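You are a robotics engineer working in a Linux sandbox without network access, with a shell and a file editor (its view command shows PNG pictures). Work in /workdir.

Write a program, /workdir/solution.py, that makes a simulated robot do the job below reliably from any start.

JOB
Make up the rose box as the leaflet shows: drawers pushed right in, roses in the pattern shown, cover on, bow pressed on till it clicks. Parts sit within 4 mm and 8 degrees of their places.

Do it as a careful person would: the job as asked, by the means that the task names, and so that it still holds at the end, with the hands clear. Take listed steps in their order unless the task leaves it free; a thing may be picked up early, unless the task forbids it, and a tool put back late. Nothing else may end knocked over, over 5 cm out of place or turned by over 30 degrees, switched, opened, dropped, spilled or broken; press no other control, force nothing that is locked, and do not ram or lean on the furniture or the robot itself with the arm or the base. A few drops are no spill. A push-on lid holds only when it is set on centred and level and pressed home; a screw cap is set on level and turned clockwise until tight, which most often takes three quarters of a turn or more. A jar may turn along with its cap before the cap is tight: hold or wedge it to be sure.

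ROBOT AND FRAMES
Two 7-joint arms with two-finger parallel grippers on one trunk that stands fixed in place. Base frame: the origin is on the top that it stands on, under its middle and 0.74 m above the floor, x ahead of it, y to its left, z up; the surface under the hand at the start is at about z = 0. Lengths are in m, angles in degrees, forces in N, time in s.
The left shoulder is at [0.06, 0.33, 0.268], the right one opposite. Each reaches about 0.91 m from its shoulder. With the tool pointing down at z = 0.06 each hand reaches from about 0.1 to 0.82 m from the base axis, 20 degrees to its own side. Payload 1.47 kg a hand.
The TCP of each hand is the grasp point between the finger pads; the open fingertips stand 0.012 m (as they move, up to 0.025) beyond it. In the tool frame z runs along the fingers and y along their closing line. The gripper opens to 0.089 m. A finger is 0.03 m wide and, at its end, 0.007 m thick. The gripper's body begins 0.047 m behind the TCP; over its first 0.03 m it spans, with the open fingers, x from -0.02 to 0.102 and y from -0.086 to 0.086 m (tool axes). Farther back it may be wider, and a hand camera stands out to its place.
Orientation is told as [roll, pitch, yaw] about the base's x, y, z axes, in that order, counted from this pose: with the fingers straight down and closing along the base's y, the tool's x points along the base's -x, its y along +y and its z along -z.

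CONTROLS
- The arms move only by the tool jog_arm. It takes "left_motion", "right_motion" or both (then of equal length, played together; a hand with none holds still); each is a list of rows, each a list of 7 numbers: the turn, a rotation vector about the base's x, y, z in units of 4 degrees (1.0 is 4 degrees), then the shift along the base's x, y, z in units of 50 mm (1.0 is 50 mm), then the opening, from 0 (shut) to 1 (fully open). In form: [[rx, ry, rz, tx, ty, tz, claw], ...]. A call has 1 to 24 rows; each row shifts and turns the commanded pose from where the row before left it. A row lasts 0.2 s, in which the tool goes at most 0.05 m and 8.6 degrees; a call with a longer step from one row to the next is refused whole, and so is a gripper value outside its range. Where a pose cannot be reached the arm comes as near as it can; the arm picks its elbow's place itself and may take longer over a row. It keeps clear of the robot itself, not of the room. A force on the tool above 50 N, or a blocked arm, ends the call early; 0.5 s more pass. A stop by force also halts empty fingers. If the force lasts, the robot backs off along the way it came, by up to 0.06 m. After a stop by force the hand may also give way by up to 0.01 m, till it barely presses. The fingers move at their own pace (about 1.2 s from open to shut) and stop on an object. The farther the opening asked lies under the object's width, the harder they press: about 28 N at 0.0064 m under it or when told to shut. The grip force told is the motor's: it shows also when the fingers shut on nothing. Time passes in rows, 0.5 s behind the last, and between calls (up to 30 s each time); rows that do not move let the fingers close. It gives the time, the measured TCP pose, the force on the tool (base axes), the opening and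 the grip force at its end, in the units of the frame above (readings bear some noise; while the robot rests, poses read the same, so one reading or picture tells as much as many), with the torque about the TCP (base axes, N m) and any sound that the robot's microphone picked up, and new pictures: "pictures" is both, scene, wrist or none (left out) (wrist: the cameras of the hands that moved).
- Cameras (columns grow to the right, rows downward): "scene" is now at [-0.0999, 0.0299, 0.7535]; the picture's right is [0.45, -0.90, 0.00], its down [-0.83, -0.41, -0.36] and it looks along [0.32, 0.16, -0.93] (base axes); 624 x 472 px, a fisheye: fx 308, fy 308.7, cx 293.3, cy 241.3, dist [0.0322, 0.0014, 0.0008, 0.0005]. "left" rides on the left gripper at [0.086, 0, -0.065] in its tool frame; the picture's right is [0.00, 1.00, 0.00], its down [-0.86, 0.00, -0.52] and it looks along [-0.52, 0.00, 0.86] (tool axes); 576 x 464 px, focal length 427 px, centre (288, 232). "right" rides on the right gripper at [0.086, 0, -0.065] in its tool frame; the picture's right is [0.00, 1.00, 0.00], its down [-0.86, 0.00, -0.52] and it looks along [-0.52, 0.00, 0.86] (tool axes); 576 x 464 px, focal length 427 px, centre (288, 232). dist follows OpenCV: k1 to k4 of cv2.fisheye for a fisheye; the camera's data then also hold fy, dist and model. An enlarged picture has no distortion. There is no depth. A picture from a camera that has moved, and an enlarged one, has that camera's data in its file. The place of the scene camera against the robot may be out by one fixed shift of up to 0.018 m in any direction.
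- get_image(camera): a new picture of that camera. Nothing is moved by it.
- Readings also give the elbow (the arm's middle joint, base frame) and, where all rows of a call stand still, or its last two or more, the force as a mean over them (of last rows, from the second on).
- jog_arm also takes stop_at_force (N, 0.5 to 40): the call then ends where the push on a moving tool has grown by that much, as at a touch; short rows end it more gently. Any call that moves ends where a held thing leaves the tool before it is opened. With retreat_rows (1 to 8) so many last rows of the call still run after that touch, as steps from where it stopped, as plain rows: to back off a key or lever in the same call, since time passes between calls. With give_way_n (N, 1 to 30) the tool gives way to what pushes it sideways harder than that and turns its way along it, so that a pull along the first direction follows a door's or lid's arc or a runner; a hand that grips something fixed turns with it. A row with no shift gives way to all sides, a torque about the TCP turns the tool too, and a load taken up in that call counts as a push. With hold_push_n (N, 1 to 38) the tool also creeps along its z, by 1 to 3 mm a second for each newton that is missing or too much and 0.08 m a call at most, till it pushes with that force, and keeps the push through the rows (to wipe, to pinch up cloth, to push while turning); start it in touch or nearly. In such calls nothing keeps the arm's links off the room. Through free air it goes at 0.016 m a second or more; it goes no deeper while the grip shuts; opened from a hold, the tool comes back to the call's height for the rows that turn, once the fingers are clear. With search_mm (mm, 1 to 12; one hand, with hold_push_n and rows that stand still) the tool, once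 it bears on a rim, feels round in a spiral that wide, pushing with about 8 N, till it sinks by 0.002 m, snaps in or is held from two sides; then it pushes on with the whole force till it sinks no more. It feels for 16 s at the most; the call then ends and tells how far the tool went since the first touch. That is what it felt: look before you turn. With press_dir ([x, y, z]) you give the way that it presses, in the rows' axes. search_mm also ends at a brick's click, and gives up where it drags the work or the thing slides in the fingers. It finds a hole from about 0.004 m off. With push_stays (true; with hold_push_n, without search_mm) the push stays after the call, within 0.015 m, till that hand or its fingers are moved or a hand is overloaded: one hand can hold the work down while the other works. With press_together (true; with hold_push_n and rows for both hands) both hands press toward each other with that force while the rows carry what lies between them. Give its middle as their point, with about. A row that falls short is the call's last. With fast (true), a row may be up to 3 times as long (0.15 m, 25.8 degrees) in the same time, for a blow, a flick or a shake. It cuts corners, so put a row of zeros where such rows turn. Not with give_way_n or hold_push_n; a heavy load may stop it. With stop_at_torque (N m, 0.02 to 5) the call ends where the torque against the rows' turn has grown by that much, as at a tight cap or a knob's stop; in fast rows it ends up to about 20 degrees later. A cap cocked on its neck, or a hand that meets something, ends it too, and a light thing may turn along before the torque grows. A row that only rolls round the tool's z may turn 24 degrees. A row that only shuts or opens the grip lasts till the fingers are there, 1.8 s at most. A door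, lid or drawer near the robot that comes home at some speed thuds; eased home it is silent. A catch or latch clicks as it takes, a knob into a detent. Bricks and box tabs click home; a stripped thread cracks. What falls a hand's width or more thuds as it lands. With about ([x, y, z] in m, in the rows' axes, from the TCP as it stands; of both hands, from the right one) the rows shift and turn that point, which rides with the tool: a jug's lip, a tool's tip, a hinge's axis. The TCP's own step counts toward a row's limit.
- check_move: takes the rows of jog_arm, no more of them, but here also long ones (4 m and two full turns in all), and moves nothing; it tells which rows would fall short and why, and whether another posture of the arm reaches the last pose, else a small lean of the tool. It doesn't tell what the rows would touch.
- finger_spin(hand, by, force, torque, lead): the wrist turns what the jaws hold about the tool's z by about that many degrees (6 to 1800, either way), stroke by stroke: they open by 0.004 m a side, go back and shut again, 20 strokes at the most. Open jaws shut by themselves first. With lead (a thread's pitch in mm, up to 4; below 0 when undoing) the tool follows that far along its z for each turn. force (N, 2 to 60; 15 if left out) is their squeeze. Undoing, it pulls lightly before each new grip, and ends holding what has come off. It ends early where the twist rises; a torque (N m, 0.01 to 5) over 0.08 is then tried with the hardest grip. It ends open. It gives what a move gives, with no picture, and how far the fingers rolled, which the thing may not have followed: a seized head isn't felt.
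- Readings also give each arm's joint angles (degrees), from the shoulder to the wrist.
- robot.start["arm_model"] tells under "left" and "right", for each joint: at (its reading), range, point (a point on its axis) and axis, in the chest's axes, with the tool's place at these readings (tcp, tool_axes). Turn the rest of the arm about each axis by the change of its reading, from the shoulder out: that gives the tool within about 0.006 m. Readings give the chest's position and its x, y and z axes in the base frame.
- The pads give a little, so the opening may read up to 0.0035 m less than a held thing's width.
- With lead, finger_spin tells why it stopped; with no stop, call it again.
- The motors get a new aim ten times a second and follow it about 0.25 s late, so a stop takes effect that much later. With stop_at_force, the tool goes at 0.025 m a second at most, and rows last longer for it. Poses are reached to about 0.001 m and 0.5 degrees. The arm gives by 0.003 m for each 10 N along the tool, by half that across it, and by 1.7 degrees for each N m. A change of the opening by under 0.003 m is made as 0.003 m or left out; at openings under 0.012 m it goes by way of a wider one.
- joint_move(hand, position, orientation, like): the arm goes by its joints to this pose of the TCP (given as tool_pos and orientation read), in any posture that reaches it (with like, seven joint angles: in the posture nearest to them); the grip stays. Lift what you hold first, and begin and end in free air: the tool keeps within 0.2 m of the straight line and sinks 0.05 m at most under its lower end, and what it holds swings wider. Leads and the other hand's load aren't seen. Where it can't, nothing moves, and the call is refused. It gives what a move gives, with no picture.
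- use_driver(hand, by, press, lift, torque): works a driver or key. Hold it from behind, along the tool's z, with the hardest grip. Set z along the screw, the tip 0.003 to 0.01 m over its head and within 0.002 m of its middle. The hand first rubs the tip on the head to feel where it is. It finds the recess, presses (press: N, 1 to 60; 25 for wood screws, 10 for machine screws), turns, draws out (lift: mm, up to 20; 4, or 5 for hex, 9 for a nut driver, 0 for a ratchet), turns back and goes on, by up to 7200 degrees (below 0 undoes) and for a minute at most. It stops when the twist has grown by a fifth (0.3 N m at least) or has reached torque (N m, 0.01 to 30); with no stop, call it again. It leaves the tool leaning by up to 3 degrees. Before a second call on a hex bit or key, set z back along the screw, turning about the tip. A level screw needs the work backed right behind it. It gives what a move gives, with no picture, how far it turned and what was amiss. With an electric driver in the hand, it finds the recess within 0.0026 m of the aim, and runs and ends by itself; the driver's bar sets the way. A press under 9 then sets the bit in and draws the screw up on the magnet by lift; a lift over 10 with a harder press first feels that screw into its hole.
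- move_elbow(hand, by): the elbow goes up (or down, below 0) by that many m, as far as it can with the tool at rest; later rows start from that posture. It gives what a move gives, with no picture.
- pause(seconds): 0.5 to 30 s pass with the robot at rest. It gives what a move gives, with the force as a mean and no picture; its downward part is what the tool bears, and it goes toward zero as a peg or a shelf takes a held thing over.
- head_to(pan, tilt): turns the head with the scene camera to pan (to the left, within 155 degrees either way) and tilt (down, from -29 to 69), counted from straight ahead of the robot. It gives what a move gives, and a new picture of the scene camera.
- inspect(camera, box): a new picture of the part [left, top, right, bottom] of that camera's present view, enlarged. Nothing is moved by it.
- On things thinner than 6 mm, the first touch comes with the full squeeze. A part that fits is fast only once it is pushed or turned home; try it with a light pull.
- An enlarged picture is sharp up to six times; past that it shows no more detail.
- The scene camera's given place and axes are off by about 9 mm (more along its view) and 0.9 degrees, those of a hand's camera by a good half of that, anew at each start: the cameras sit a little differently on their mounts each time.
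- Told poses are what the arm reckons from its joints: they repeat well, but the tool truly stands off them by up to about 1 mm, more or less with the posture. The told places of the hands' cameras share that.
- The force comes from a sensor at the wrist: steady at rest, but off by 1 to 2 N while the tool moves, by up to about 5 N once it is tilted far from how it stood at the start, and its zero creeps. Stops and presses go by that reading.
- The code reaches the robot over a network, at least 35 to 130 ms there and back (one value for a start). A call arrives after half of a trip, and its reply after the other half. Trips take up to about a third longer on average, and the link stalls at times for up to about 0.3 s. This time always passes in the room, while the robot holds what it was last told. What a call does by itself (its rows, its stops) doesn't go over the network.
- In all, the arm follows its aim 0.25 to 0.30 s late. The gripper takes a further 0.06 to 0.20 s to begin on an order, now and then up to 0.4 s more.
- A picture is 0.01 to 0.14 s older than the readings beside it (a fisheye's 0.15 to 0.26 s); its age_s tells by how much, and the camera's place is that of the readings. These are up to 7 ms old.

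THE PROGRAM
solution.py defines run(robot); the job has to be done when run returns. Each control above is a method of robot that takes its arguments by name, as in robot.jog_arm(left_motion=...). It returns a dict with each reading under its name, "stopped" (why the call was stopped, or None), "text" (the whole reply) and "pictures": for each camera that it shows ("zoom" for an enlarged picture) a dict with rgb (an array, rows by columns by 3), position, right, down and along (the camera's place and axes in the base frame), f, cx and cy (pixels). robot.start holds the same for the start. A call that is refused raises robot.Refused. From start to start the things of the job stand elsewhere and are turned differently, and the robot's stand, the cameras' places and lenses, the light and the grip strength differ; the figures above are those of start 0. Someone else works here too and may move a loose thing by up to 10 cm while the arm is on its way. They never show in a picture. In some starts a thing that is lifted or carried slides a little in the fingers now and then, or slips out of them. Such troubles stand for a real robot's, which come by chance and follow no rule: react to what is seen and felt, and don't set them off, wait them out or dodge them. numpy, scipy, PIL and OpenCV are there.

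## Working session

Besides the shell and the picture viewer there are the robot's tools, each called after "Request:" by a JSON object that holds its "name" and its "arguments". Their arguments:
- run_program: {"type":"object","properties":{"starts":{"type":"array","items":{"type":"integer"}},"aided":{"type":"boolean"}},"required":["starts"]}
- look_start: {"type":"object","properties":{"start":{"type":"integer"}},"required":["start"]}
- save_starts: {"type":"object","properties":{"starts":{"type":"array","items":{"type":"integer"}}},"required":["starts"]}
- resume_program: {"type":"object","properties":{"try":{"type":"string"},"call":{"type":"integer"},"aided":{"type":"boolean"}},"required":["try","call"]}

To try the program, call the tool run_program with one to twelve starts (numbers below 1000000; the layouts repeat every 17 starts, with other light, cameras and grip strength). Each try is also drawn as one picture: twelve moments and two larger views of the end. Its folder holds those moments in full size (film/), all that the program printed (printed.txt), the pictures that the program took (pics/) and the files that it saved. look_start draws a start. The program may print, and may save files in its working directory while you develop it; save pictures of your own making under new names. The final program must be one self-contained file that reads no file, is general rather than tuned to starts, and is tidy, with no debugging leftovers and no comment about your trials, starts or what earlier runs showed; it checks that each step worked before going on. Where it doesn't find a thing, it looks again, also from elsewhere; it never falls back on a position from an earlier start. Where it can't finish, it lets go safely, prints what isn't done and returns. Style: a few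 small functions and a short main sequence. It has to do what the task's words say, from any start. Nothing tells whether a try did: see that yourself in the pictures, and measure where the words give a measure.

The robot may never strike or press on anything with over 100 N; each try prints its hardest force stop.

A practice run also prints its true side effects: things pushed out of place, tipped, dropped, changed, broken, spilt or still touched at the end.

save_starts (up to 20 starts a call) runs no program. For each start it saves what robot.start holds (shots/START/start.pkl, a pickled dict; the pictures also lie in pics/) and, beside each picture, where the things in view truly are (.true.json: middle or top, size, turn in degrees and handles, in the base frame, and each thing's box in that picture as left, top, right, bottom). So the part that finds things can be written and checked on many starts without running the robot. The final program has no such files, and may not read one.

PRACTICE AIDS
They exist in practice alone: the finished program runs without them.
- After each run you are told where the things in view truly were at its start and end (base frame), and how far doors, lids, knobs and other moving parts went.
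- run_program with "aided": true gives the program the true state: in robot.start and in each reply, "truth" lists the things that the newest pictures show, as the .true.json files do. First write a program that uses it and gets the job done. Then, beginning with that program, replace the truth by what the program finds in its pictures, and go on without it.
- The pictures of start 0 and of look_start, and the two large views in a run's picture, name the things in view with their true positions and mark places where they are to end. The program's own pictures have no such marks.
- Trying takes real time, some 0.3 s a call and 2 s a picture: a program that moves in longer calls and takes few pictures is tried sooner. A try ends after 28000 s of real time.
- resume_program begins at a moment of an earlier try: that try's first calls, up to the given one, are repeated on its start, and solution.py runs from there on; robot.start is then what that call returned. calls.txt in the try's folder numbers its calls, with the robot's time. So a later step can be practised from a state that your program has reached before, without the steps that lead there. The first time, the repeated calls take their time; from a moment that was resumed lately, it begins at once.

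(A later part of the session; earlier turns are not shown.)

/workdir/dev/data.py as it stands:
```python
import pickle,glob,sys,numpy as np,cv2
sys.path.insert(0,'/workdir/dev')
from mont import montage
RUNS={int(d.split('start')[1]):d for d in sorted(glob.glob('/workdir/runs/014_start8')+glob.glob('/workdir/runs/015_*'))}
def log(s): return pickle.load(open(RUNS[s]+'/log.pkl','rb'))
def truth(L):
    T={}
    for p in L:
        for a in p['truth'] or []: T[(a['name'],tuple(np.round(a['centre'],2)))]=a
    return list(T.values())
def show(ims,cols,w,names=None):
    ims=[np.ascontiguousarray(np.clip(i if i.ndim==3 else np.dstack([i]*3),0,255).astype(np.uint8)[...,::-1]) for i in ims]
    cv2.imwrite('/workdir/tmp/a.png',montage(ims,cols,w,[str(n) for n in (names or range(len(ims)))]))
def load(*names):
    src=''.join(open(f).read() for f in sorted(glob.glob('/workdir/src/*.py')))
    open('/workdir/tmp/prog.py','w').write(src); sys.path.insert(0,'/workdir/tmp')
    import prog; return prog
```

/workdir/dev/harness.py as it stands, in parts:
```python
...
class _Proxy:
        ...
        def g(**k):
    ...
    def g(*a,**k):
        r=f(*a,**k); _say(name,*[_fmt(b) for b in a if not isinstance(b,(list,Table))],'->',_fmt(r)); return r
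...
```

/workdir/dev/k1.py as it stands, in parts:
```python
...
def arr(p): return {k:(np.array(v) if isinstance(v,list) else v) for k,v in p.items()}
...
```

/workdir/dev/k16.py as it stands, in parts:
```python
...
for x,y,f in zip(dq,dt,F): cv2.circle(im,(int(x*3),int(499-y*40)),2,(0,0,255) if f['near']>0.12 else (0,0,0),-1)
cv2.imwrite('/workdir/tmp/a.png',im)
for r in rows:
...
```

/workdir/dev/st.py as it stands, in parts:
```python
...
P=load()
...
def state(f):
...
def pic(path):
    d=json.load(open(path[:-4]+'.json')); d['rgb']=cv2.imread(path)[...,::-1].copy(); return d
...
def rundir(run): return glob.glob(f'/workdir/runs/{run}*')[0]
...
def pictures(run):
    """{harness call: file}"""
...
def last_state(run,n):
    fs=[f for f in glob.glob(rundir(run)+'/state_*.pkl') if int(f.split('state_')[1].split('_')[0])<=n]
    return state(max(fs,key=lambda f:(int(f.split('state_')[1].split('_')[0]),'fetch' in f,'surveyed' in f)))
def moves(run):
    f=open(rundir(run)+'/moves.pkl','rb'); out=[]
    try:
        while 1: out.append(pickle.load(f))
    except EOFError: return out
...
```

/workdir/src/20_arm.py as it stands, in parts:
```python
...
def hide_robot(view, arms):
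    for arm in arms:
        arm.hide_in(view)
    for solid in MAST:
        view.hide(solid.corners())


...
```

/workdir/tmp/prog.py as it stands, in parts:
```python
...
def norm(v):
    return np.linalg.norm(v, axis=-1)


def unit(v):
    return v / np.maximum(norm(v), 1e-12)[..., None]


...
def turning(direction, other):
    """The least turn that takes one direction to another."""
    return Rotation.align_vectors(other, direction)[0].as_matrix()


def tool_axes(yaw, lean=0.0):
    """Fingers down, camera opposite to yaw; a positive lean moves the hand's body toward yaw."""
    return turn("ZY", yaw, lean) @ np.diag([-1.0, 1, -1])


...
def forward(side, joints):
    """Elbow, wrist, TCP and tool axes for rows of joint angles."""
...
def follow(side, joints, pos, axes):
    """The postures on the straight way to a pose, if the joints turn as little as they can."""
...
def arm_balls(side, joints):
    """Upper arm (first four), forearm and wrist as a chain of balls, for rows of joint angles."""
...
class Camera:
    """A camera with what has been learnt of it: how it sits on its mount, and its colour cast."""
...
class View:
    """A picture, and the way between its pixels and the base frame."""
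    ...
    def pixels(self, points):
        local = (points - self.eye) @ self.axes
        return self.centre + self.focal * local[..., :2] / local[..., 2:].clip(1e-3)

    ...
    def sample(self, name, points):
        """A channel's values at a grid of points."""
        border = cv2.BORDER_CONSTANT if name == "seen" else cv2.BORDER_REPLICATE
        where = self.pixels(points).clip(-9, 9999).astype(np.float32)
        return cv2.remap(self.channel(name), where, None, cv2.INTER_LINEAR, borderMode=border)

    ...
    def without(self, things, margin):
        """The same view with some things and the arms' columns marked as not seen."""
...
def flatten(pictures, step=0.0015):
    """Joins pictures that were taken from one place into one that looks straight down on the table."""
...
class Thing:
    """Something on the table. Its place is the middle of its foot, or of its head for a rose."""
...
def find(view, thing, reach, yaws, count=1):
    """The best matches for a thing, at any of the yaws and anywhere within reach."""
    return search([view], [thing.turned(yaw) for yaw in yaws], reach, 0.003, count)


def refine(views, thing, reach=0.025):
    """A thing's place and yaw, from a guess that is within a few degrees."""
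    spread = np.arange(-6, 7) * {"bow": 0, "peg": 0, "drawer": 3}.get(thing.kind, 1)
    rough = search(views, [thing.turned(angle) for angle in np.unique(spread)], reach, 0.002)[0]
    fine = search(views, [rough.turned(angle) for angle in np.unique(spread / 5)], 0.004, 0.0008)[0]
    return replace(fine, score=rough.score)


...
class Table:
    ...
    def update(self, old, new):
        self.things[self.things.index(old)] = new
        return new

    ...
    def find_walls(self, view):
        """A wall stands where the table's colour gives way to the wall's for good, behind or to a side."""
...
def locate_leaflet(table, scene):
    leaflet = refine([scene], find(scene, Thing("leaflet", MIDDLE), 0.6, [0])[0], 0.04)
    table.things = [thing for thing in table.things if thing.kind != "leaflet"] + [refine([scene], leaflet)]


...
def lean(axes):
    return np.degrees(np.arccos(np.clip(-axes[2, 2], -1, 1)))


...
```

Request:
{"name": "run_program", "arguments": {"starts": [33,23,26,21,27,17], "aided": true}}

```text
start 33: the program ran to its end; ended at 746 s after 438 calls; force stops 0; side effects: none; picture: runs/037_start33/film.png
truly, at the start (base frame, m): rose box middle [0.328, -0.081, 0.037], turned -88.0 degrees; soap drawer middle [0.478, -0.109, 0.015], turned -176.0 degrees; soap drawer middle [0.517, -0.307, 0.015], turned 160.0 degrees; soap rose middle [0.515, 0.19, 0.031], turned 135.0 degrees; soap rose middle [0.428, 0.15, 0.038], turned -89.0 degrees; soap rose middle [0.429, 0.092, 0.038], turned -89.0 degrees; soap rose middle [0.526, 0.292, 0.031], turned -172.0 degrees; soap rose middle [0.37, 0.149, 0.038], turned -89.0 degrees; soap rose middle [0.371, 0.091, 0.038], turned -89.0 degrees; soap rose middle [0.396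, 0.314, 0.031], turned 29.0 degrees; soap rose middle [0.312, 0.148, 0.038], turned -89.0 degrees; soap rose middle [0.313, 0.09, 0.038], turned -89.0 degrees; soap rose middle [0.135, 0.189, 0.031], turned 131.0 degrees; soap rose middle [0.254, 0.147, 0.038], turned -89.0 degrees; soap rose middle [0.214, 0.069, 0.031], turned -4.0 degrees; clear cover middle [0.311, -0.314, 0.037], turned 0.0 degrees
truly, at the end (base frame, m): rose box middle [0.336, -0.078, 0.037], turned -87.0 degrees; soap drawer middle [0.302, -0.13, 0.019], turned -87.0 degrees; soap drawer middle [0.297, -0.031, 0.019], turned -87.0 degrees; soap rose middle [0.285, -0.056, 0.078], turned 4.0 degrees; soap rose middle [0.288, -0.107, 0.078], turned -71.0 degrees; soap rose middle [0.29, -0.156, 0.078], turned -115.0 degrees; soap rose middle [0.337, -0.103, 0.078], turned -154.0 degrees; soap rose middle [0.332, -0.004, 0.078], turned -86.0 degrees; soap rose middle [0.282, -0.007, 0.078], turned -116.0 degrees; soap rose middle [0.391, -0.15, 0.078], turned 31.0 degrees; soap rose middle [0.385, -0.051, 0.078], turned -101.0 degrees; soap rose middle [0.335, -0.054, 0.078], turned -100.0 degrees; soap rose middle [0.382, -0.001, 0.078], turned 136.0 degrees; soap rose middle [0.341, -0.153, 0.078], turned -40.0 degrees; soap rose middle [0.388, -0.101, 0.078], turned -1.0 degrees; clear cover middle [0.337, -0.077, 0.103], turned -87.0 degrees
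Looking again: the fingers met something above a red rose.
The rose box is made up.
[438] END real 769s cpu 119s

start 23: the program ran to its end; ended at 43 s after 24 calls; force stops 0; side effects: none; picture: runs/037_start23/film.png
truly, at the start (base frame, m): rose box middle [0.256, -0.053, 0.037], turned -93.0 degrees; soap drawer middle [0.43, -0.129, 0.015], turned -170.0 degrees; soap drawer middle [0.607, -0.296, 0.015], turned 141.0 degrees; soap rose middle [0.529, 0.236, 0.034], turned 149.0 degrees; soap rose middle [0.436, 0.163, 0.038], turned -87.0 degrees; soap rose middle [0.439, 0.105, 0.038], turned -87.0 degrees; soap rose middle [0.482, 0.311, 0.031], turned -17.0 degrees; soap rose middle [0.378, 0.16, 0.038], turned -87.0 degrees; soap rose middle [0.381, 0.103, 0.038], turned -87.0 degrees; soap rose middle [0.308, 0.4, 0.016], turned 3.0 degrees; soap rose middle [0.32, 0.158, 0.038], turned -87.0 degrees; soap rose middle [0.323, 0.1, 0.038], turned -87.0 degrees; soap rose middle [0.117, 0.226, 0.031], turned 178.0 degrees; soap rose middle [0.262, 0.155, 0.038], turned -87.0 degrees; soap rose middle [0.265, 0.097, 0.038], turned -87.0 degrees; clear cover middle [0.291, -0.309, 0.037], turned -1.0 degrees
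truly, at the end (base frame, m): rose box middle [0.256, -0.053, 0.037], turned -93.0 degrees; soap drawer middle [0.43, -0.129, 0.015], turned -170.0 degrees; soap drawer middle [0.607, -0.296, 0.015], turned 141.0 degrees; soap rose middle [0.529, 0.236, 0.034], turned 149.0 degrees; soap rose middle [0.436, 0.163, 0.038], turned -87.0 degrees; soap rose middle [0.439, 0.105, 0.038], turned -87.0 degrees; soap rose middle [0.482, 0.311, 0.031], turned -17.0 degrees; soap rose middle [0.378, 0.16, 0.038], turned -87.0 degrees; soap rose middle [0.381, 0.103, 0.038], turned -87.0 degrees; soap rose middle [0.308, 0.4, 0.016], turned 3.0 degrees; soap rose middle [0.32, 0.158, 0.038], turned -87.0 degrees; soap rose middle [0.323, 0.1, 0.038], turned -87.0 degrees; soap rose middle [0.117, 0.226, 0.031], turned 178.0 degrees; soap rose middle [0.262, 0.155, 0.038], turned -87.0 degrees; soap rose middle [0.265, 0.097, 0.038], turned -87.0 degrees; clear cover middle [0.291, -0.309, 0.037], turned -1.0 degrees
[24]    text: the left forearm leant on something, up to 63 N
[24] END real 33s cpu 2s

start 26: the program ran to its end; ended at 710 s after 424 calls; force stops 1, the hardest at 50 N; side effects: none; picture: runs/037_start26/film.png
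truly, at the start (base frame, m): rose box middle [0.286, -0.088, 0.037], turned 84.0 degrees; soap drawer middle [0.458, -0.119, 0.015], turned -171.0 degrees; soap drawer middle [0.551, -0.321, 0.015], turned 100.0 degrees; soap rose middle [0.486, 0.287, 0.031], turned 158.0 degrees; soap rose middle [0.517, 0.165, 0.031], turned -137.0 degrees; soap rose middle [0.422, 0.095, 0.038], turned -90.0 degrees; soap rose middle [0.378, 0.279, 0.031], turned 10.0 degrees; soap rose middle [0.364, 0.153, 0.038], turned -90.0 degrees; soap rose middle [0.364, 0.095, 0.038], turned -90.0 degrees; soap rose middle [0.283, 0.334, 0.031], turned -121.0 degrees; soap rose middle [0.306, 0.153, 0.038], turned -90.0 degrees; soap rose middle [0.306, 0.095, 0.038], turned -90.0 degrees; soap rose middle [0.116, 0.207, 0.031], turned 33.0 degrees; soap rose middle [0.248, 0.153, 0.038], turned -90.0 degrees; soap rose middle [0.248, 0.095, 0.038], turned -90.0 degrees; clear cover middle [0.335, -0.303, 0.037], turned 0.0 degrees
truly, at the end (base frame, m): rose box middle [0.274, -0.09, 0.037], turned 85.0 degrees; soap rose middle [0.322, -0.119, 0.078], turned -147.0 degrees; soap rose middle [0.326, -0.069, 0.078], turned 40.0 degrees; soap rose middle [0.33, -0.02, 0.078], turned -49.0 degrees; soap rose middle [0.219, -0.161, 0.078], turned 4.0 degrees; soap rose middle [0.281, -0.016, 0.078], turned -95.0 degrees; soap rose middle [0.319, -0.169, 0.078], turned -139.0 degrees; soap rose middle [0.276, -0.065, 0.078], turned -120.0 degrees; soap rose middle [0.269, -0.165, 0.078], turned -125.0 degrees; soap rose middle [0.273, -0.115, 0.078], turned -95.0 degrees; soap rose middle [0.231, -0.012, 0.078], turned 29.0 degrees; soap rose middle [0.223, -0.111, 0.078], turned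 -125.0 degrees; soap rose middle [0.227, -0.062, 0.078], turned -110.0 degrees; clear cover middle [0.273, -0.09, 0.103], turned 85.0 degrees; dotted bow middle [0.273, -0.09, 0.135], turned -26.0 degrees; tester bar middle [0.3, -0.715, 0.017], turned -90.0 degrees
[416]    text: stopped in row 7 (left hand): the force on the tool passed its limit at 50 N (the readings are from after the stop); the commanded pose is now the measured one
The rose box is made up.
[424] END real 711s cpu 59s

start 21: the program ran to its end; ended at 935 s after 561 calls; force stops 0; side effects: none; picture: runs/037_start21/film.png
truly, at the start (base frame, m): rose box middle [0.319, 0.126, 0.037], turned -98.0 degrees; soap drawer middle [0.459, 0.078, 0.015], turned 178.0 degrees; soap drawer middle [0.517, -0.13, 0.015], turned 159.0 degrees; soap rose middle [0.464, 0.407, 0.038], turned -91.0 degrees; soap rose middle [0.464, 0.349, 0.038], turned -91.0 degrees; soap rose middle [0.463, 0.291, 0.038], turned -91.0 degrees; soap rose middle [0.472, 0.472, 0.031], turned -3.0 degrees; soap rose middle [0.406, 0.35, 0.038], turned -91.0 degrees; soap rose middle [0.405, 0.292, 0.038], turned -91.0 degrees; soap rose middle [0.346, 0.474, 0.031], turned 82.0 degrees; soap rose middle [0.348, 0.35, 0.038], turned -91.0 degrees; soap rose middle [0.347, 0.292, 0.038], turned -91.0 degrees; soap rose middle [0.153, 0.176, 0.031], turned -2.0 degrees; clear cover middle [0.309, -0.101, 0.037], turned -5.0 degrees; dotted bow middle [0.48, 0.215, 0.015], turned -90.0 degrees; rose carrier middle [0.377, 0.35, 0.017], turned -91.0 degrees
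truly, at the end (base frame, m): rose box middle [0.322, 0.128, 0.037], turned -96.0 degrees; soap drawer middle [0.28, 0.083, 0.019], turned -96.0 degrees; soap drawer middle [0.291, 0.182, 0.019], turned -96.0 degrees; soap rose middle [0.275, 0.158, 0.078], turned -141.0 degrees; soap rose middle [0.315, 0.053, 0.078], turned -112.0 degrees; soap rose middle [0.265, 0.058, 0.078], turned -97.0 degrees; soap rose middle [0.364, 0.048, 0.078], turned -9.0 degrees; soap rose middle [0.33, 0.202, 0.078], turned -96.0 degrees; soap rose middle [0.28, 0.208, 0.078], turned -111.0 degrees; soap rose middle [0.38, 0.197, 0.078], turned 74.0 degrees; soap rose middle [0.375, 0.147, 0.078], turned -97.0 degrees; soap rose middle [0.325, 0.153, 0.078], turned -51.0 degrees; soap rose middle [0.32, 0.103, 0.078], turned 162.0 degrees; soap rose middle [0.27, 0.108, 0.078], turned 98.0 degrees; soap rose middle [0.37, 0.098, 0.078], turned -9.0 degrees; clear cover middle [0.322, 0.128, 0.103], turned -96.0 degrees
Looking again: a drawer had to be worked free.
Looking again: a white rose is not where it was.
Looking again: the right arm finds no way to its rest.
The rose box is made up.
[561] END real 898s cpu 102s

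start 27: the program ran to its end; ended at 793 s after 498 calls; force stops 0; side effects: none; picture: runs/037_start27/film.png
truly, at the start (base frame, m): rose box middle [0.21, -0.045, 0.037], turned 176.0 degrees; soap drawer middle [0.459, -0.124, 0.015], turned 50.0 degrees; soap drawer middle [0.462, -0.268, 0.015], turned 154.0 degrees; soap rose middle [0.457, 0.283, 0.031], turned 130.0 degrees; soap rose middle [0.422, 0.153, 0.038], turned -90.0 degrees; soap rose middle [0.422, 0.095, 0.038], turned -90.0 degrees; soap rose middle [0.322, 0.314, 0.031], turned -167.0 degrees; soap rose middle [0.364, 0.153, 0.038], turned -90.0 degrees; soap rose middle [0.364, 0.095, 0.038], turned -90.0 degrees; soap rose middle [0.306, 0.211, 0.038], turned -90.0 degrees; soap rose middle [0.306, 0.153, 0.038], turned -90.0 degrees; soap rose middle [0.306, 0.095, 0.038], turned -90.0 degrees; soap rose middle [0.275, 0.404, 0.016], turned -163.0 degrees; soap rose middle [0.248, 0.153, 0.038], turned -90.0 degrees; soap rose middle [0.103, 0.132, 0.031], turned -32.0 degrees; clear cover middle [0.27, -0.255, 0.037], turned -177.0 degrees
truly, at the end (base frame, m): rose box middle [0.213, -0.044, 0.037], turned 175.0 degrees; soap rose middle [0.188, -0.041, 0.078], turned 125.0 degrees; soap rose middle [0.192, 0.009, 0.078], turned -110.0 degrees; soap rose middle [0.143, 0.013, 0.078], turned 160.0 degrees; soap rose middle [0.283, -0.099, 0.078], turned -172.0 degrees; soap rose middle [0.138, -0.037, 0.078], turned -110.0 degrees; soap rose middle [0.292, 0.0, 0.078], turned -51.0 degrees; soap rose middle [0.243, 0.004, 0.078], turned -65.0 degrees; soap rose middle [0.288, -0.05, 0.078], turned -95.0 degrees; soap rose middle [0.238, -0.045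, 0.078], turned -96.0 degrees; soap rose middle [0.134, -0.087, 0.078], turned 117.0 degrees; soap rose middle [0.234, -0.095, 0.078], turned -110.0 degrees; soap rose middle [0.184, -0.091, 0.078], turned -159.0 degrees; clear cover middle [0.212, -0.044, 0.103], turned -5.0 degrees; dotted bow middle [0.212, -0.044, 0.135], turned -81.0 degrees; header card middle [0.468, -0.515, 0.069], turned -90.0 degrees
Looking again: a purple rose is not where it was.
Looking again: the box is not where it was.
The rose box is made up.
[498] END real 781s cpu 49s

start 17: the program ran to its end; ended at 477 s after 261 calls; force stops 0; side effects: rb rose6 is still touched; picture: runs/037_start17/film.png
truly, at the start (base frame, m): rose box middle [0.251, -0.096, 0.037], turned 9.0 degrees; soap drawer middle [0.429, -0.133, 0.015], turned -175.0 degrees; soap drawer middle [0.508, -0.317, 0.015], turned -174.0 degrees; soap rose middle [0.392, 0.299, 0.031], turned 35.0 degrees; soap rose middle [0.34, 0.134, 0.038], turned -95.0 degrees; soap rose middle [0.335, 0.076, 0.038], turned -95.0 degrees; soap rose middle [0.288, 0.197, 0.038], turned -95.0 degrees; soap rose middle [0.283, 0.14, 0.038], turned -95.0 degrees; soap rose middle [0.277, 0.082, 0.038], turned -95.0 degrees; soap rose middle [0.225, 0.145, 0.038], turned -95.0 degrees; soap rose middle [0.219, 0.087, 0.038], turned -95.0 degrees; soap rose middle [0.306, 0.283, 0.031], turned -19.0 degrees; soap rose middle [0.167, 0.15, 0.038], turned -95.0 degrees; soap rose middle [0.162, 0.093, 0.038], turned -95.0 degrees; clear cover middle [0.302, -0.296, 0.037], turned -1.0 degrees; dotted bow middle [0.438, 0.062, 0.015], turned 39.0 degrees
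truly, at the end (base frame, m): rose box middle [0.255, -0.095, 0.037], turned 8.0 degrees; soap rose middle [0.392, 0.299, 0.031], turned 35.0 degrees; soap rose middle [0.34, 0.134, 0.038], turned -95.0 degrees; soap rose middle [0.335, 0.076, 0.038], turned -95.0 degrees; soap rose middle [0.288, 0.197, 0.038], turned -95.0 degrees; soap rose middle [0.283, 0.14, 0.038], turned -95.0 degrees; soap rose middle [0.277, 0.082, 0.038], turned -95.0 degrees; soap rose middle [0.252, 0.293, 0.116], turned -41.0 degrees; soap rose middle [0.225, 0.145, 0.038], turned -95.0 degrees; soap rose middle [0.219, 0.087, 0.038], turned -95.0 degrees; soap rose middle [0.322, -0.034, 0.078], turned -21.0 degrees; soap rose middle [0.167, 0.15, 0.038], turned -95.0 degrees; soap rose middle [0.162, 0.093, 0.038], turned -95.0 degrees; clear cover middle [0.111, -0.551, 0.037], turned -91.0 degrees; dotted bow middle [0.438, 0.062, 0.015], turned 39.0 degrees; rose carrier middle [0.254, 0.142, 0.017], turned -95.0 degrees
Looking again: a drawer had to be worked free.
[261]    text: the left forearm leant on something, up to 50 N
[261] END real 413s cpu 48s
```

```bash
cd /workdir && tail -22 runs/037_start23/log.txt | cut -c1-260; echo; tail -12 runs/037_start17/log.txt | cut -c1-260; cat dev/mv.py
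```

```text
[24 43s]    text: the left forearm leant on something, up to 63 N
[24 43s]    text: stopped (left hand): the arm was blocked; the commanded pose is now the measured one
[24 43s] END real 33s cpu 2s

[231 427s] plan red(0.306,0.283,0.046 y0 s0.87)<-0.3,0.5 t0> left 3 2.3 180
[236 434s] hover red(0.306,0.285,0.046 y0 s0.90)<0.5,1.7 t0> [ 0.001  -0.0002  0.    ] 0.83
[243 445s] tip [ 2.6  1.1 66.5] [ 0.2 -0.  66.9] True True 3 true [ 3.2  1.  35.4] t1 dyaw -16.3
[245 449s] depth 0.0274 [-0.1, -0.2, -0.3]
[249 454s] planted 1.5 0.95
[249 454s] == fetch [0 1 2] real 393 cpu 45
[249 454s] drawers at [0.3, 0.1]
[249 454s] plan red(0.234,0.369,0.019 y-104 t80 s0.80)<-1.6,1.8 t80> left 0 4.6 150
[256 468s] hover red(0.236,0.366,0.019 y-104 t80 s0.83)<0.1,-0.8 t80> [-0.0001  0.      0.    ] 0.84
[261 477s]    text: the left forearm leant on something, up to 50 N
[261 477s]    text: stopped (left hand): the arm was blocked (forearm on something outside); the commanded pose is now the measured one
[261 477s] END real 413s cpu 48s
from st import *
def moves(run):
    f=open(glob.glob(f'/workdir/runs/{run}*')[0]+'/moves.pkl','rb'); out=[]
    try:
        while 1: out.append(pickle.load(f))
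    except EOFError: return out
if __name__=='__main__':
    for m in moves(sys.argv[1]):
        if int(sys.argv[2])<=m['n']<=int(sys.argv[3]):
            r=m['r']; s=m['side']; print(m['n'],m['name'][:3],s[0],np.round(r[s+'_tool_pos'],3),np.round(r[s+'_joint angles']).astype(int),'elb',np.round(r[s+'_elbow'],2),*(('like',np.round(m['k']['like']).astype(int)) if 'like' in m['k'] else (np.round(r[s+'_ft_force'],1),r[s+'_finger_gap'])),'STOP' if r['stopped'] else '')
```

View /workdir/runs/037_start23/film.png

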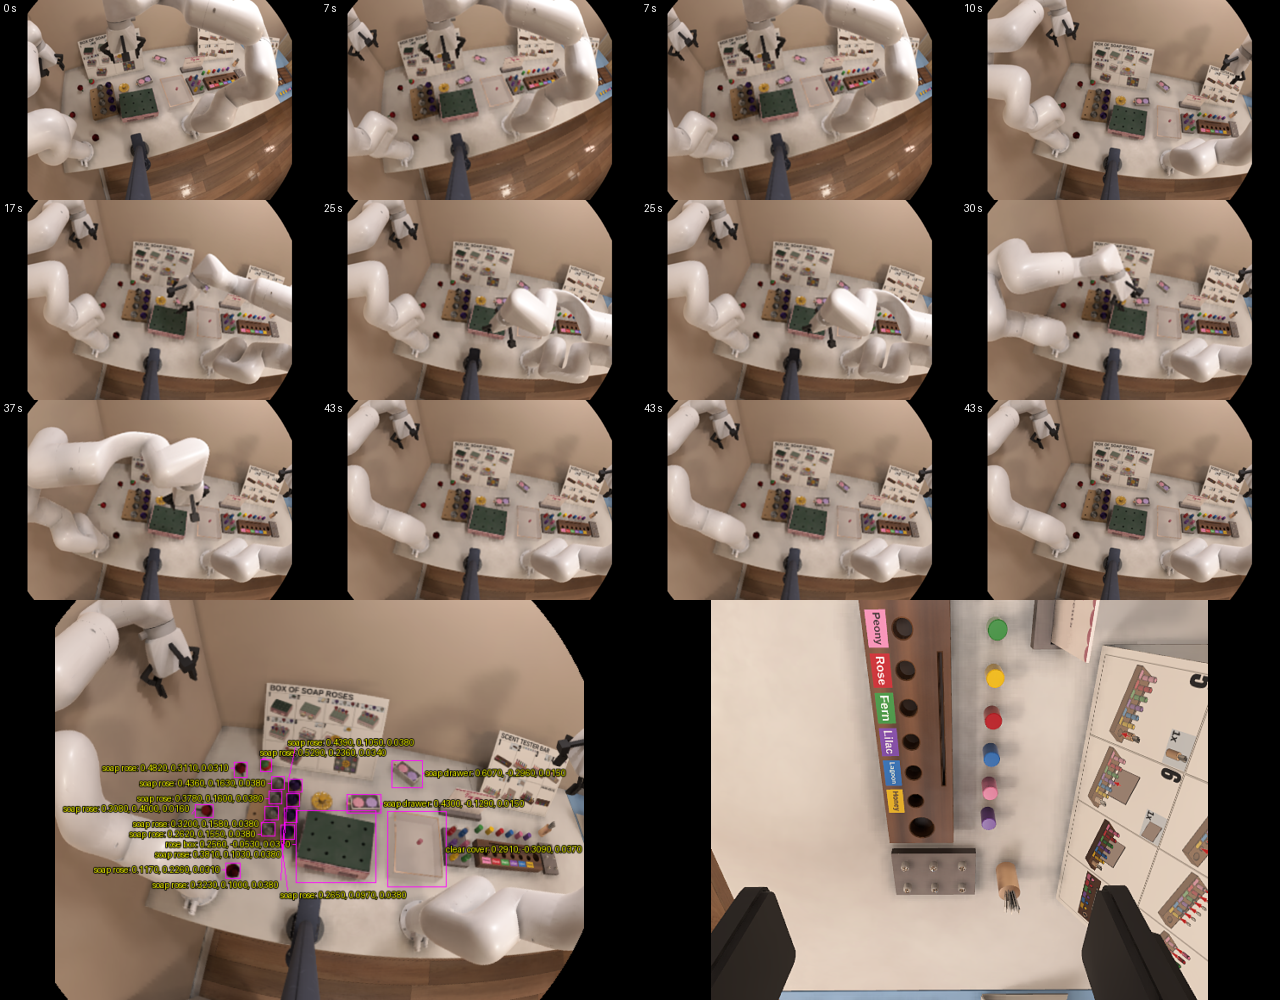

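```bash
cd /workdir/dev && python3 mv.py 037_start23 0 24 | grep ' l '; echo; python3 mv.py 037_start17 254 261; cat > /tmp/w.py <<'EOF'
import sys; sys.path.insert(0,'/workdir/dev')
from st import *
for run,n in (('037_start17',261),):
    b=last_state(run,n); print([ (w.centre-2*np.sign(w.centre)).round(3) for w in b.table.walls])
EOF
python3 /tmp/w.py; ls ../runs/037_start23
```

```text
1 joi l [0.469 0.33  0.41 ] [ -48  -15   40   99   10   93 -144] elb [0.06 0.28 0.56] like [ -55  -17   45   99   12   94 -146] 
8 joi l [0.456 0.435 0.41 ] [ -52  -13   32   99    7   93 -141] elb [0.07 0.29 0.56] like [ -55  -14   34   99    8   93 -142] 
16 joi l [ 0.274 -0.023  0.226] [   4  -21   38  138   48   63 -104] elb [-0.01  0.3   0.56] like [   2  -22   40  137   49   63 -104] 
18 joi l [ 0.359 -0.076  0.209] [ 41  12  12 104   2  70  34] elb [0.14 0.25 0.54] like [ 44  12   8 104   2  69  34] 
20 joi l [ 0.216 -0.087  0.323] [ 45 -16  22 119   5  66 -97] elb [0.02 0.34 0.56] like [ 45 -16  23 119   5  66 -97] 
21 joi l [ 0.166 -0.011  0.208] [  62  -25   13  146    1   54 -140] elb [0.01 0.39 0.56] like [  62  -25   13  145    1   54 -140] 
23 joi l [0.409 0.137 0.366] [  29  -15    0  110    0   85 -140] elb [0.04 0.34 0.56] like [  29  -15    0  110    0   85 -140] 
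24 joi l [0.456 0.426 0.409] [   6  -12  -17   99   -3   92 -132] elb [0.05 0.35 0.56] like [   4  -12  -16   99   -3   92 -132] STOP

254 jog l [0.232 0.298 0.1  ] [ 24 -16  29 163 -25  72 154] elb [0.02 0.32 0.56] [-0.1 -0.1 -0.3] 0.0504 
255 jog l [0.235 0.351 0.072] [ 17 -16  25 171 -35  63 154] elb [0.02 0.32 0.56] [-0.1  0.  -0.3] 0.0504 
257 jog l [0.235 0.35  0.032] [ 13  -2  25 169 -46  58 166] elb [0.09 0.3  0.56] [-0.1  0.  -0.3] 0.0504 
258 jog l [0.236 0.35  0.032] [ 13  -3  26 169 -45  58 166] elb [0.09 0.3  0.56] [ 0.5 -0.4  1.4] 0.0315 
259 jog l [0.235 0.35  0.088] [ 18 -21  25 171 -32  66 150] elb [-0.01  0.33  0.56] [ 0.   0.2 -0.2] 0.0315 
260 jog l [0.235 0.35  0.128] [ 22 -32  23 170 -27  74 142] elb [-0.06  0.35  0.54] [-0.2  0.6 -0.2] 0.0315 
261 joi l [0.241 0.272 0.142] [ 28 -41  24 168 -16  71 102] elb [-0.09  0.39  0.52] like [ 44 -24  23 151 -12  78  58] STOP
[array([0.71, 0.  , 0.  ]), array([0.   , 0.485, 0.   ]), array([ 0, -2,  0])]
calls.txt
film
film.png
log.txt
moves.pkl
pics
printed.txt
shots.txt
solution.py
state_0_survey.pkl
```

```bash
cd /workdir/dev && cat > k19.py <<'EOF'
from st import *
np.set_printoptions(suppress=True,linewidth=160)
for spec in sys.argv[1:]:
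    run,n=spec.split(':'); n=int(n); ms=moves(run); m=[m for m in ms if m['n']==n][0]; s=m['side']; p=[k for k in ms if k['n']<n][-1]
    a=np.array(p['r'][s+'_joint angles']); b=np.array(m['k']['like']); q=np.array(m['r'][s+'_joint angles'])
    print(spec,'dt',m['r']['time']-p['r']['time'], m['r']['text'][:300] if 'text' in m['r'] else '')
    J=np.linspace(a,b,9); e,w,pos,ax=P.forward(s,J); g=ax[:,2,:]
    for j,p_,x in zip(J,pos,ax): print('  ',j.round(),p_.round(3),P.Rotation.from_matrix(x@P.tool_axes(0)).as_euler('xyz',degrees=True).round(),x[2].round(2),'lean',round(P.lean(x)), 'maxy',(P.arm_balls(s,j)[0][:,1]+P.arm_balls(s,j)[0][:,3]).max().round(3))
    e,w,pos,ax=P.forward(s,q); x=ax[0]; bl=P.arm_balls(s,q)[0]
    print(' at',q.round(),pos[0].round(3),P.Rotation.from_matrix(x@P.tool_axes(0)).as_euler('xyz',degrees=True).round(),x[2].round(2),'lean',round(P.lean(x)),'y',(bl[:,1]+bl[:,3]).round(3))
    print('  rocking',P.norm(g-P.unit(np.linspace(g[0],g[-1],9))).max())
EOF
python3 k19.py 037_start17:261 036_start16:356 037_start23:24
```

```text
037_start17:261 dt 2.7999999999999545 
   [ 22. -32.  23. 170. -27.  74. 142.] [0.235 0.35  0.128] [  0.  50. -92.] [ 0.77  0.   -0.64] lean 50 maxy 0.467
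   [ 24. -31.  23. 168. -25.  75. 131.] [0.239 0.327 0.131] [ -11.   47. -109.] [ 0.73 -0.13 -0.67] lean 48 maxy 0.468
   [ 27. -30.  23. 165. -23.  75. 121.] [0.241 0.303 0.135] [ -20.   42. -124.] [ 0.67 -0.26 -0.7 ] lean 46 maxy 0.468
   [ 30. -29.  23. 163. -21.  76. 110.] [0.24  0.279 0.139] [ -27.   36. -138.] [ 0.59 -0.36 -0.72] lean 44 maxy 0.467
   [ 33. -28.  23. 160. -20.  76. 100.] [0.238 0.254 0.144] [ -31.   29. -150.] [ 0.49 -0.45 -0.75] lean 42 maxy 0.465
   [ 36. -27.  23. 158. -18.  77.  89.] [0.233 0.23  0.148] [ -34.   22. -160.] [ 0.38 -0.51 -0.77] lean 40 maxy 0.463
   [ 38. -26.  23. 156. -16.  77.  79.] [0.227 0.206 0.153] [ -35.   15. -171.] [ 0.26 -0.55 -0.79] lean 37 maxy 0.46
   [ 41. -25.  23. 153. -14.  77.  68.] [0.218 0.182 0.159] [-35.   8. 179.] [ 0.14 -0.56 -0.82] lean 35 maxy 0.456
   [ 44. -24.  23. 151. -12.  78.  58.] [0.207 0.159 0.164] [-33.   1. 168.] [ 0.02 -0.55 -0.84] lean 33 maxy 0.452
 at [ 28. -41.  24. 168. -16.  71. 102.] [0.241 0.272 0.142] [ -18.   32. -135.] [ 0.52 -0.26 -0.81] lean 36 y [0.39  0.328 0.44  0.456 0.494 0.405 0.34  0.29  0.259]
  rocking 0.17187408215505648
036_start16:356 dt 3.0 
   [ 47.  24. -22. 119. -49.  74. 139.] [0.512 0.305 0.125] [ -0.  60. -96.] [ 0.87 -0.   -0.5 ] lean 60 maxy 0.39
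   [ 55.  20. -25. 120. -43.  72. 115.] [0.501 0.258 0.135] [ -27.   49. -133.] [ 0.75 -0.3  -0.59] lean 54 maxy 0.39
   [ 63.  16. -29. 120. -38.  70.  90.] [0.485 0.211 0.145] [ -36.   33. -156.] [ 0.54 -0.5  -0.68] lean 47 maxy 0.39
   [ 70.  13. -32. 121. -33.  68.  65.] [0.465 0.164 0.154] [ -37.   16. -176.] [ 0.28 -0.58 -0.77] lean 40 maxy 0.39
   [ 78.   9. -36. 122. -27.  66.  41.] [0.44  0.118 0.164] [-32.   2. 164.] [ 0.04 -0.54 -0.84] lean 33 maxy 0.39
   [ 85.   5. -39. 123. -22.  65.  16.] [0.411 0.074 0.173] [-24.  -7. 140.] [-0.12 -0.4  -0.91] lean 25 maxy 0.39
   [ 93.   1. -43. 123. -17.  63.  -9.] [0.377 0.032 0.184] [-13. -10. 114.] [-0.18 -0.22 -0.96] lean 17 maxy 0.393
   [100.  -3. -46. 124. -11.  61. -33.] [ 0.34  -0.006  0.196] [-4. -7. 87.] [-0.13 -0.07 -0.99] lean 8 maxy 0.403
   [108.  -7. -49. 125.  -6.  59. -58.] [ 0.3   -0.04   0.209] [ 0.  0. 60.] [ 0. -0. -1.] lean 0 maxy 0.413
 at [ 68. -16. -38. 151. -50.  22.  57.] [0.431 0.107 0.16 ] [ -1.  27. 164.] [ 0.46 -0.01 -0.89] lean 27 y [0.39  0.364 0.432 0.452 0.507 0.439 0.361 0.311 0.28 ]
  rocking 0.7047147697563589
037_start23:24 dt 1.5 
   [  29.  -15.   -0.  110.    0.   85. -140.] [0.408 0.136 0.366] [-0.  0. 11.] [ 0. -0. -1.] lean 0 maxy 0.47
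   [  26.  -15.   -2.  109.   -0.   86. -139.] [0.427 0.17  0.372] [-0.  0. 17.] [ 0. -0. -1.] lean 0 maxy 0.472
   [  23.  -14.   -4.  107.   -1.   87. -138.] [0.442 0.205 0.378] [-0.  0. 23.] [ 0.   -0.01 -1.  ] lean 0 maxy 0.475
   [  20.  -14.   -6.  106.   -1.   88. -137.] [0.454 0.242 0.383] [-0.  0. 29.] [ 0.   -0.01 -1.  ] lean 0 maxy 0.477
   [  17.  -13.   -8.  104.   -2.   89. -136.] [0.462 0.28  0.389] [-0.  0. 35.] [ 0.   -0.01 -1.  ] lean 0 maxy 0.479
   [  14.  -13.  -10.  103.   -2.   90. -135.] [0.466 0.319 0.394] [-0.  0. 41.] [ 0.   -0.01 -1.  ] lean 0 maxy 0.48
   [  10.  -13.  -12.  102.   -2.   91. -134.] [0.466 0.358 0.4  ] [-0.  0. 48.] [ 0. -0. -1.] lean 0 maxy 0.481
   [   7.  -12.  -14.  100.   -3.   91. -133.] [0.463 0.397 0.405] [-0.  0. 54.] [ 0. -0. -1.] lean 0 maxy 0.488
   [   4.  -12.  -16.   99.   -3.   92. -132.] [0.456 0.436 0.41 ] [-0.  0. 60.] [-0. -0. -1.] lean 0 maxy 0.496
 at [   6.  -12.  -17.   99.   -3.   92. -132.] [0.456 0.426 0.408] [-0.  1. 58.] [ 0.01 -0.01 -1.  ] lean 1 y [0.39  0.32  0.393 0.416 0.482 0.495 0.435 0.456 0.49 ]
  rocking 0.004751946368023454
```

```bash
cd /workdir/dev && cat > k20.py <<'EOF'
from st import *
np.set_printoptions(suppress=True,linewidth=160)
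for spec in sys.argv[1:]:
    run,n=spec.split(':'); n=int(n); ms=moves(run); m=[m for m in ms if m['n']==n][0]; s=m['side']; p=[k for k in ms if k['n']<n][-1]
    a=np.array(p['r'][s+'_joint angles']); b=np.array(m['k']['like']); q=np.array(m['r'][s+'_joint angles'])
    J=np.linspace(a,b,101); e,w,pos,ax=P.forward(s,J); g=ax[:,2,:]; gi=P.unit(np.linspace(g[0],g[-1],101))
    _,_,qp,qa=P.forward(s,q); i=P.norm(pos-qp).argmin(); print(spec,i,P.norm(pos[i]-qp),J[i].round(),gi[i].round(2),qa[0][2].round(2))
    x=ax[i]@P.turning(gi[i],g[i]); print('  axes err',np.degrees(P.norm(P.Rotation.from_matrix(x@qa[0].T).as_rotvec())),P.Rotation.from_matrix(x@qa[0].T).as_rotvec(degrees=True).round(1))
    print('  follow',P.follow(s,J[i],pos[i],x)[-1].round(),' true axes',P.follow(s,J[i],pos[i],qa[0])[-1].round(),' actual',q.round())
EOF
python3 k20.py 037_start17:261 036_start16:356 029_start9:603; cat > /tmp/w.py <<'EOF'
import sys; sys.path.insert(0,'/workdir/dev')
from st import *
run='037_start23'; ps=pictures(run); print(ps)
EOF
python3 /tmp/w.py; cat k1.py | head -40; python3 mv.py 029_start9 602 603
```

```text
037_start17:261 41 [0.00140287] [ 31. -29.  23. 162. -21.  76. 107.] [ 0.52 -0.25 -0.82] [ 0.52 -0.26 -0.81]
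  axes err 0.3637653027055303 [-0.3 -0.1 -0.2]
  follow [ 33. -40.  19. 168. -18.  71. 105.]  true axes [ 33. -40.  19. 168. -18.  71. 105.]  actual [ 28. -41.  24. 168. -16.  71. 102.]
036_start16:356 53 [0.00684276] [ 80.   8. -36. 122. -26.  66.  35.] [ 0.47 -0.   -0.88] [ 0.46 -0.01 -0.89]
  axes err 1.5530533057606135 [-0.8 -0.4  1.2]
  follow [ 71. -19. -40. 151. -51.  24.  58.]  true axes [ 71. -19. -41. 151. -50.  24.  56.]  actual [ 68. -16. -38. 151. -50.  22.  57.]
029_start9:603 44 [0.00151925] [ 14.  22.  24. 104.  24.  70. -21.] [ 0.47  0.01 -0.88] [ 0.48  0.   -0.88]
  axes err 1.6699703646415087 [-0.   0.2  1.7]
  follow [ 21.  -1.  29. 140.  20.  13. -25.]  true axes [ 20.  -1.  29. 140.  22.  14. -28.]  actual [ 29.   0.  20. 140.  19.  13. -26.]
{3: '/workdir/runs/037_start23/pics/004_scene.png', 4: '/workdir/runs/037_start23/pics/005_zoom.png', 5: '/workdir/runs/037_start23/pics/006_zoom.png', 6: '/workdir/runs/037_start23/pics/007_zoom.png', 10: '/workdir/runs/037_start23/pics/012_right.png', 12: '/workdir/runs/037_start23/pics/014_right.png', 14: '/workdir/runs/037_start23/pics/017_right.png', 17: '/workdir/runs/037_start23/pics/020_left.png', 19: '/workdir/runs/037_start23/pics/023_left.png', 22: '/workdir/runs/037_start23/pics/027_left.png'}
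"""caches all scene views (first survey of each run) with the bench as surveyed"""
from st import *
import os
def arr(p): return {k:(np.array(v) if isinstance(v,list) else v) for k,v in p.items()}
def scenes():
    for d in sorted(glob.glob('/workdir/runs/0*')):
        run=os.path.basename(d)
        if not glob.glob(d+'/state_*surveyed.pkl') or not os.path.exists(d+'/moves.pkl'): continue
        try: ps=pictures(run)
        except Exception as e: continue
        ks=[k for k in ps if 'zoom' in ps[k]][:3]
        if len(ks)<3: continue
        try: b=state(min(glob.glob(d+'/state_*surveyed.pkl'),key=lambda f:int(f.split('state_')[1].split('_')[0])))
        except Exception as e: continue
        for m in moves(run):
            if m['n']<=ks[0]: b.arms[0].readings.update(m['r'])
        for a in b.arms: a.held=None
        cam=P.Camera(); cam.mount=b.camera.mount
        v=P.View(cam,P.flatten([arr(pic(ps[k])) for k in ks])); P.hide_robot(v,b.arms)
        yield run,b,v
if __name__=='__main__':
    out=[]
    for run,b,v in scenes():
        t=P.Table(); t.things=b.table.all('box','leaflet'); t.find_walls(v)
        out.append((int(run.split('start')[1])%17,run,[round(float(abs(w.centre).max()-2),2) for w in t.walls]))
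    for L in range(17): print(L,*[f'{r[:3]}:{w}' for l,r,w in out if l==L])
603 joi l [ 0.404 -0.053  0.166] [ 29   0  20 140  19  13 -26] elb [0.1  0.29 0.56] like [  8   7  52 115  -6  61 118] STOP
```

```bash
cd /workdir/dev && cat > k21.py <<'EOF'
from k1 import *
run=sys.argv[1]; ps=pictures(run); ks=[k for k in ps if 'zoom' in ps[k]][:3]
b=state(rundir(run)+'/state_0_survey.pkl')
for m in moves(run):
    if m['n']<=ks[0]: b.arms[0].readings.update(m['r'])
v=P.View(P.Camera(),P.flatten([arr(pic(ps[k])) for k in ks])); P.hide_robot(v,b.arms)
t=b.table
t.things=[P.refine([v],P.find(v,P.Thing('box',P.MIDDLE),0.6,range(-90,90,3))[0])]; P.locate_leaflet(t,v)
t.find_walls(v); print([round(float(abs(w.centre).max()-2),3) for w in t.walls])
v=v.without(t.things,0.02)
g=t.grid; wall=v.sample('wall',g); seen=v.sample('seen',g)
px=v.pixels(g.reshape(-1,3)).reshape(*g.shape[:2],2).astype(np.float32)
rgb=cv2.remap(v.picture['rgb'],px[...,0],px[...,1],cv2.INTER_LINEAR)
im=np.hstack([rgb[::-1,::-1],np.uint8(np.dstack([wall*255,wall*255,seen*255]))[::-1,::-1]])
im=cv2.resize(im,None,fx=2,fy=2,interpolation=cv2.INTER_NEAREST)
for y in (0.485,0.5,0.55): 
    c=int((g[0,-1,1]-y)/0.005*2); cv2.line(im,(c,0),(c,20),(255,0,0),1)
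cv2.imwrite('/workdir/tmp/a.png',im[...,::-1]); print(im.shape)
EOF
python3 k21.py 037_start23; python3 k1.py
```

```text
[0.715, 0.51, 2.0]
(372, 1316, 3)
0 027:[0.71, 0.48, 2.0] 028:[0.71, 0.48, 2.0] 029:[0.71, 0.48, 2.0] 036:[0.73, 0.48, 2.0] 037:[0.71, 0.48, 2.0]
1 027:[0.71, 0.48, 2.0] 028:[0.71, 0.48, 2.0]
2 026:[0.71, 0.48, 2.0]
3 026:[0.72, 0.48, 2.0] 027:[0.71, 0.48, 2.0] 036:[0.71, 0.48, 2.0]
4 029:[0.72, 0.66, 2.0] 030:[0.71, 0.66, 2.0] 031:[0.71, 0.66, 2.0] 037:[0.71, 0.66, 2.0]
5 028:[0.71, 0.86, 2.0]
6 029:[0.71, 0.48, 2.0] 030:[0.71, 0.48, 2.0] 031:[0.71, 0.48, 2.0] 035:[0.71, 0.48, 2.0]
7 030:[0.71, 0.85, 2.0] 035:[0.71, 0.86, 2.0] 036:[0.71, 0.86, 2.0]
8 030:[0.71, 0.86, 2.0] 031:[0.71, 0.86, 2.0] 035:[0.71, 0.86, 2.0]
9 027:[0.72, 0.48, 2.0] 028:[0.71, 0.48, 2.0] 029:[0.71, 0.48, 2.0] 036:[0.72, 0.48, 2.0] 037:[0.71, 0.48, 2.0]
10 034:[0.71, 0.48, 2.0] 037:[0.71, 0.48, 2.0]
11 034:[0.71, 0.48, 2.0]
12 034:[0.71, 0.48, 2.0] 035:[0.71, 0.48, 2.0]
13 034:[0.71, 0.48, 2.0]
14 034:[0.71, 0.48, 2.0] 035:[0.71, 0.48, 2.0] 036:[0.71, 0.48, 2.0]
15 034:[0.72, 0.76, 2.0]
16 034:[0.71, 0.48, 2.0] 036:[0.71, 0.48, 2.0] 037:[0.71, 0.48, 2.0]
```

View /workdir/tmp/a.png

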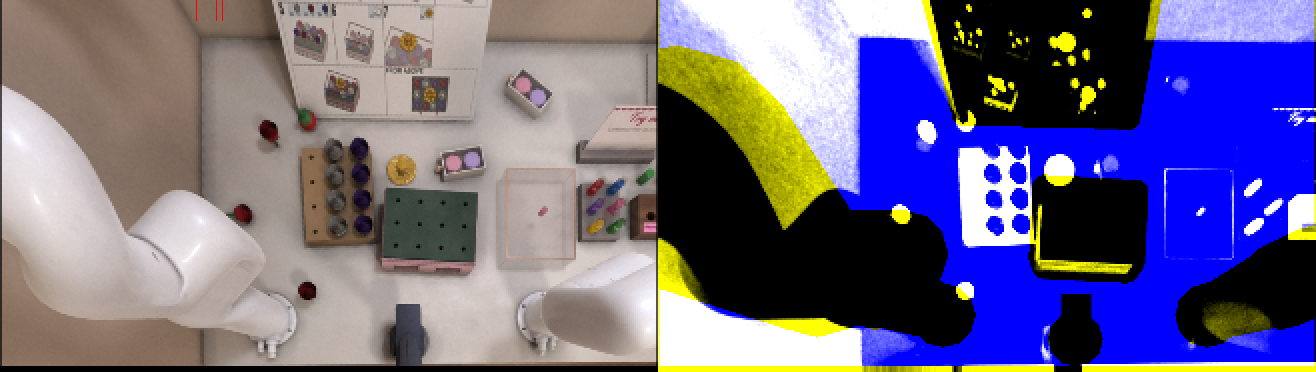

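```bash
cd /workdir && cat dev/lg.sh; awk -F'[][ ]' '$2>=405' runs/037_start26/log.txt | cut -c1-220; cd dev; python3 mv.py 037_start26 411 419; echo ---- 21; grep -n -B6 -A3 "Looking again\|TROUBLE" ../runs/037_start21/log.txt | cut -c1-230 | head -60
```

```text
#!/bin/bash
# lg.sh RUN from to [pattern to drop]
awk -F'[][ ]' -v a=${2:-0} -v b=${3:-99999} '$2>=a && $2<=b' /workdir/runs/$1*/log.txt | grep -v "${4:-REFUSED\|drawers at\|restore_room\| tip \| depth \| nest }" | cut -c1-175
[405 673s] hover bow(0.390,0.392,0.000 y0 s0.91) [0.0001 0.0005 0.    ] 0.91
[412 684s] peg [0.0009 0.0016 0.    ] 1.0001258850097656 
[415 689s] bow [-0.0009 -0.0012  0.0199] [-0.8, 1.6, 3.2]
[416 691s]    text: the left tool went since the first touch: [-0.0008, 0.001, 0.0003]
[416 691s]    text: stopped in row 7 (left hand): the force on the tool passed its limit at 50 N (the readings are from after the stop); the commanded pose is now the measured one
[416 691s] press 20 [ 0.2735 -0.0909  0.1763] [0.0, 0.3, 0.7]
[417 697s]    text: the left tool went since the first touch: [0.0019, 0.0022, -0.0198]
[417 697s]    text: heard: snap
[417 697s]    text: stopped in row 8 (left hand): it sank and bears again, or is held from two sides; the commanded pose is now the measured one
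[417 697s] press 30 [ 0.2755 -0.0892  0.1565] [-0.5, 1.3, 2.3]
[417 697s] bow [0.0003 0.001  0.    ] [-0.5, 1.3, 2.3]
[424 710s] END real 711s cpu 59s
411 joi l [ 0.297 -0.059  0.268] [ -2  -8  57 115   7  70 -72] elb [0.05 0.29 0.56] like [ -4  -8  60 115   8  70 -72] 
413 jog l [ 0.275 -0.091  0.188] [  3   6  62 120  -7  57 -56] elb [0.12 0.28 0.56] [0.  0.7 0.4] 0.0235 
414 jog l [ 0.274 -0.092  0.177] [  4   8  61 121  -9  56 -55] elb [0.12 0.28 0.56] [-0.6  0.8  2.4] 0.0235 STOP
415 jog l [ 0.274 -0.091  0.176] [  4   8  61 121  -9  56 -55] elb [0.12 0.28 0.56] [-0.8  1.6  3.2] 0.0235 STOP
416 jog l [ 0.274 -0.091  0.176] [  4   8  61 121  -9  55 -55] elb [0.12 0.28 0.56] [0.  0.3 0.7] 0.0235 STOP
417 jog l [ 0.276 -0.089  0.156] [  5  10  60 123 -11  52 -54] elb [0.13 0.28 0.55] [-0.5  1.3  2.3] 0.0235 STOP
418 jog l [ 0.276 -0.09   0.157] [  5  10  60 123 -11  52 -54] elb [0.13 0.28 0.55] [ 1.  -0.4  2.6] 0.0449 
419 jog l [ 0.276 -0.09   0.196] [  2   4  62 120  -5  58 -58] elb [0.11 0.28 0.56] [-0.3  0.7  0.5] 0.0449 
---- 21
1-[53 94s] surveyed walls [0.71, 0.66, 2.0] missing {} real 74s
2-[53 94s] == make_room real 74 cpu 10
3-[53 94s] room 5.4 [0.075 0.    0.   ] [drawer(0.459,0.072,0.000 y178 s0.63)<-0.2,0.0 -0.4> bow(0.480,0.216,0.000 y0 s0.77)<-0.1,0.7>] right 9
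4-[53 94s] set aside bow(0.480,0.216,0.000 y0 s0.77)<-0.1,0.7> left [0.41 0.57 0.  ] 1.3 180
5-[57 102s] hover bow(0.478,0.215,0.000 y0 s0.78)<-1.5,0.3> [-0.001  -0.0005  0.    ] 0.77
6:[80 142s] TROUBLE a drawer had to be worked free | work_free:2007 < make_room:1988 < assemble:2084
7-[115 205s] surveyed walls [0.71, 0.66, 2.0] missing {} real 168s
8-[115 205s] == make_room real 168 cpu 22
9-[115 205s] room 4.1 [0.105 0.    0.   ] [drawer(0.459,0.071,0.000 y178 s0.61)<0.2,-0.1 0.2>] right 5
--
105-[428 681s] drawers at [-0.6, 0.0]
106-[428 681s] set aside white(0.168,0.361,0.019 y-128 t180 s0.78)<0.4,1.1 t180> left [0.47 0.05 0.02] 8.7 60
107-[434 719s] hover white(0.170,0.363,0.019 y-128 t180 s0.57)<1.9,3.2 t180> [-0.0007 -0.0015  0.    ] 0.57
108-[445 745s] == fetch [10] real 700 cpu 86
109-[445 745s] drawers at [-0.6, 0.0]
110-[445 745s] plan white(0.470,0.050,0.020 y-90 t100 s0.00)<0.0,-1.6 t80> left 10 3.7 140
111:[449 750s] TROUBLE a white rose is not where it was | hover:1491 < take:1496 < fetch:2053
112-[472 793s] surveyed walls [0.71, 0.66, 2.0] missing {} real 742s
113-[472 793s] == restore_room real 742 cpu 92
114-[472 793s] drawers at [-0.6, 0.0]
115-[472 793s] == fetch [10] real 742 cpu 92
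116-[472 793s] drawers at [-0.6, 0.0]
117-[472 793s] plan white(0.471,0.060,0.019 y-92 t91 s0.45)<0.4,7.1 t100> left 10 4.9 140
118:[472 793s] TROUBLE the right arm finds no way to its rest | rest:1083 < begin:1097 < hover:1476 < take:1496
119-[491 824s] surveyed walls [0.71, 0.66, 2.0] missing {} real 771s
120-[491 824s] == restore_room real 771 cpu 98
121-[491 824s] drawers at [-0.6, 0.0]
```

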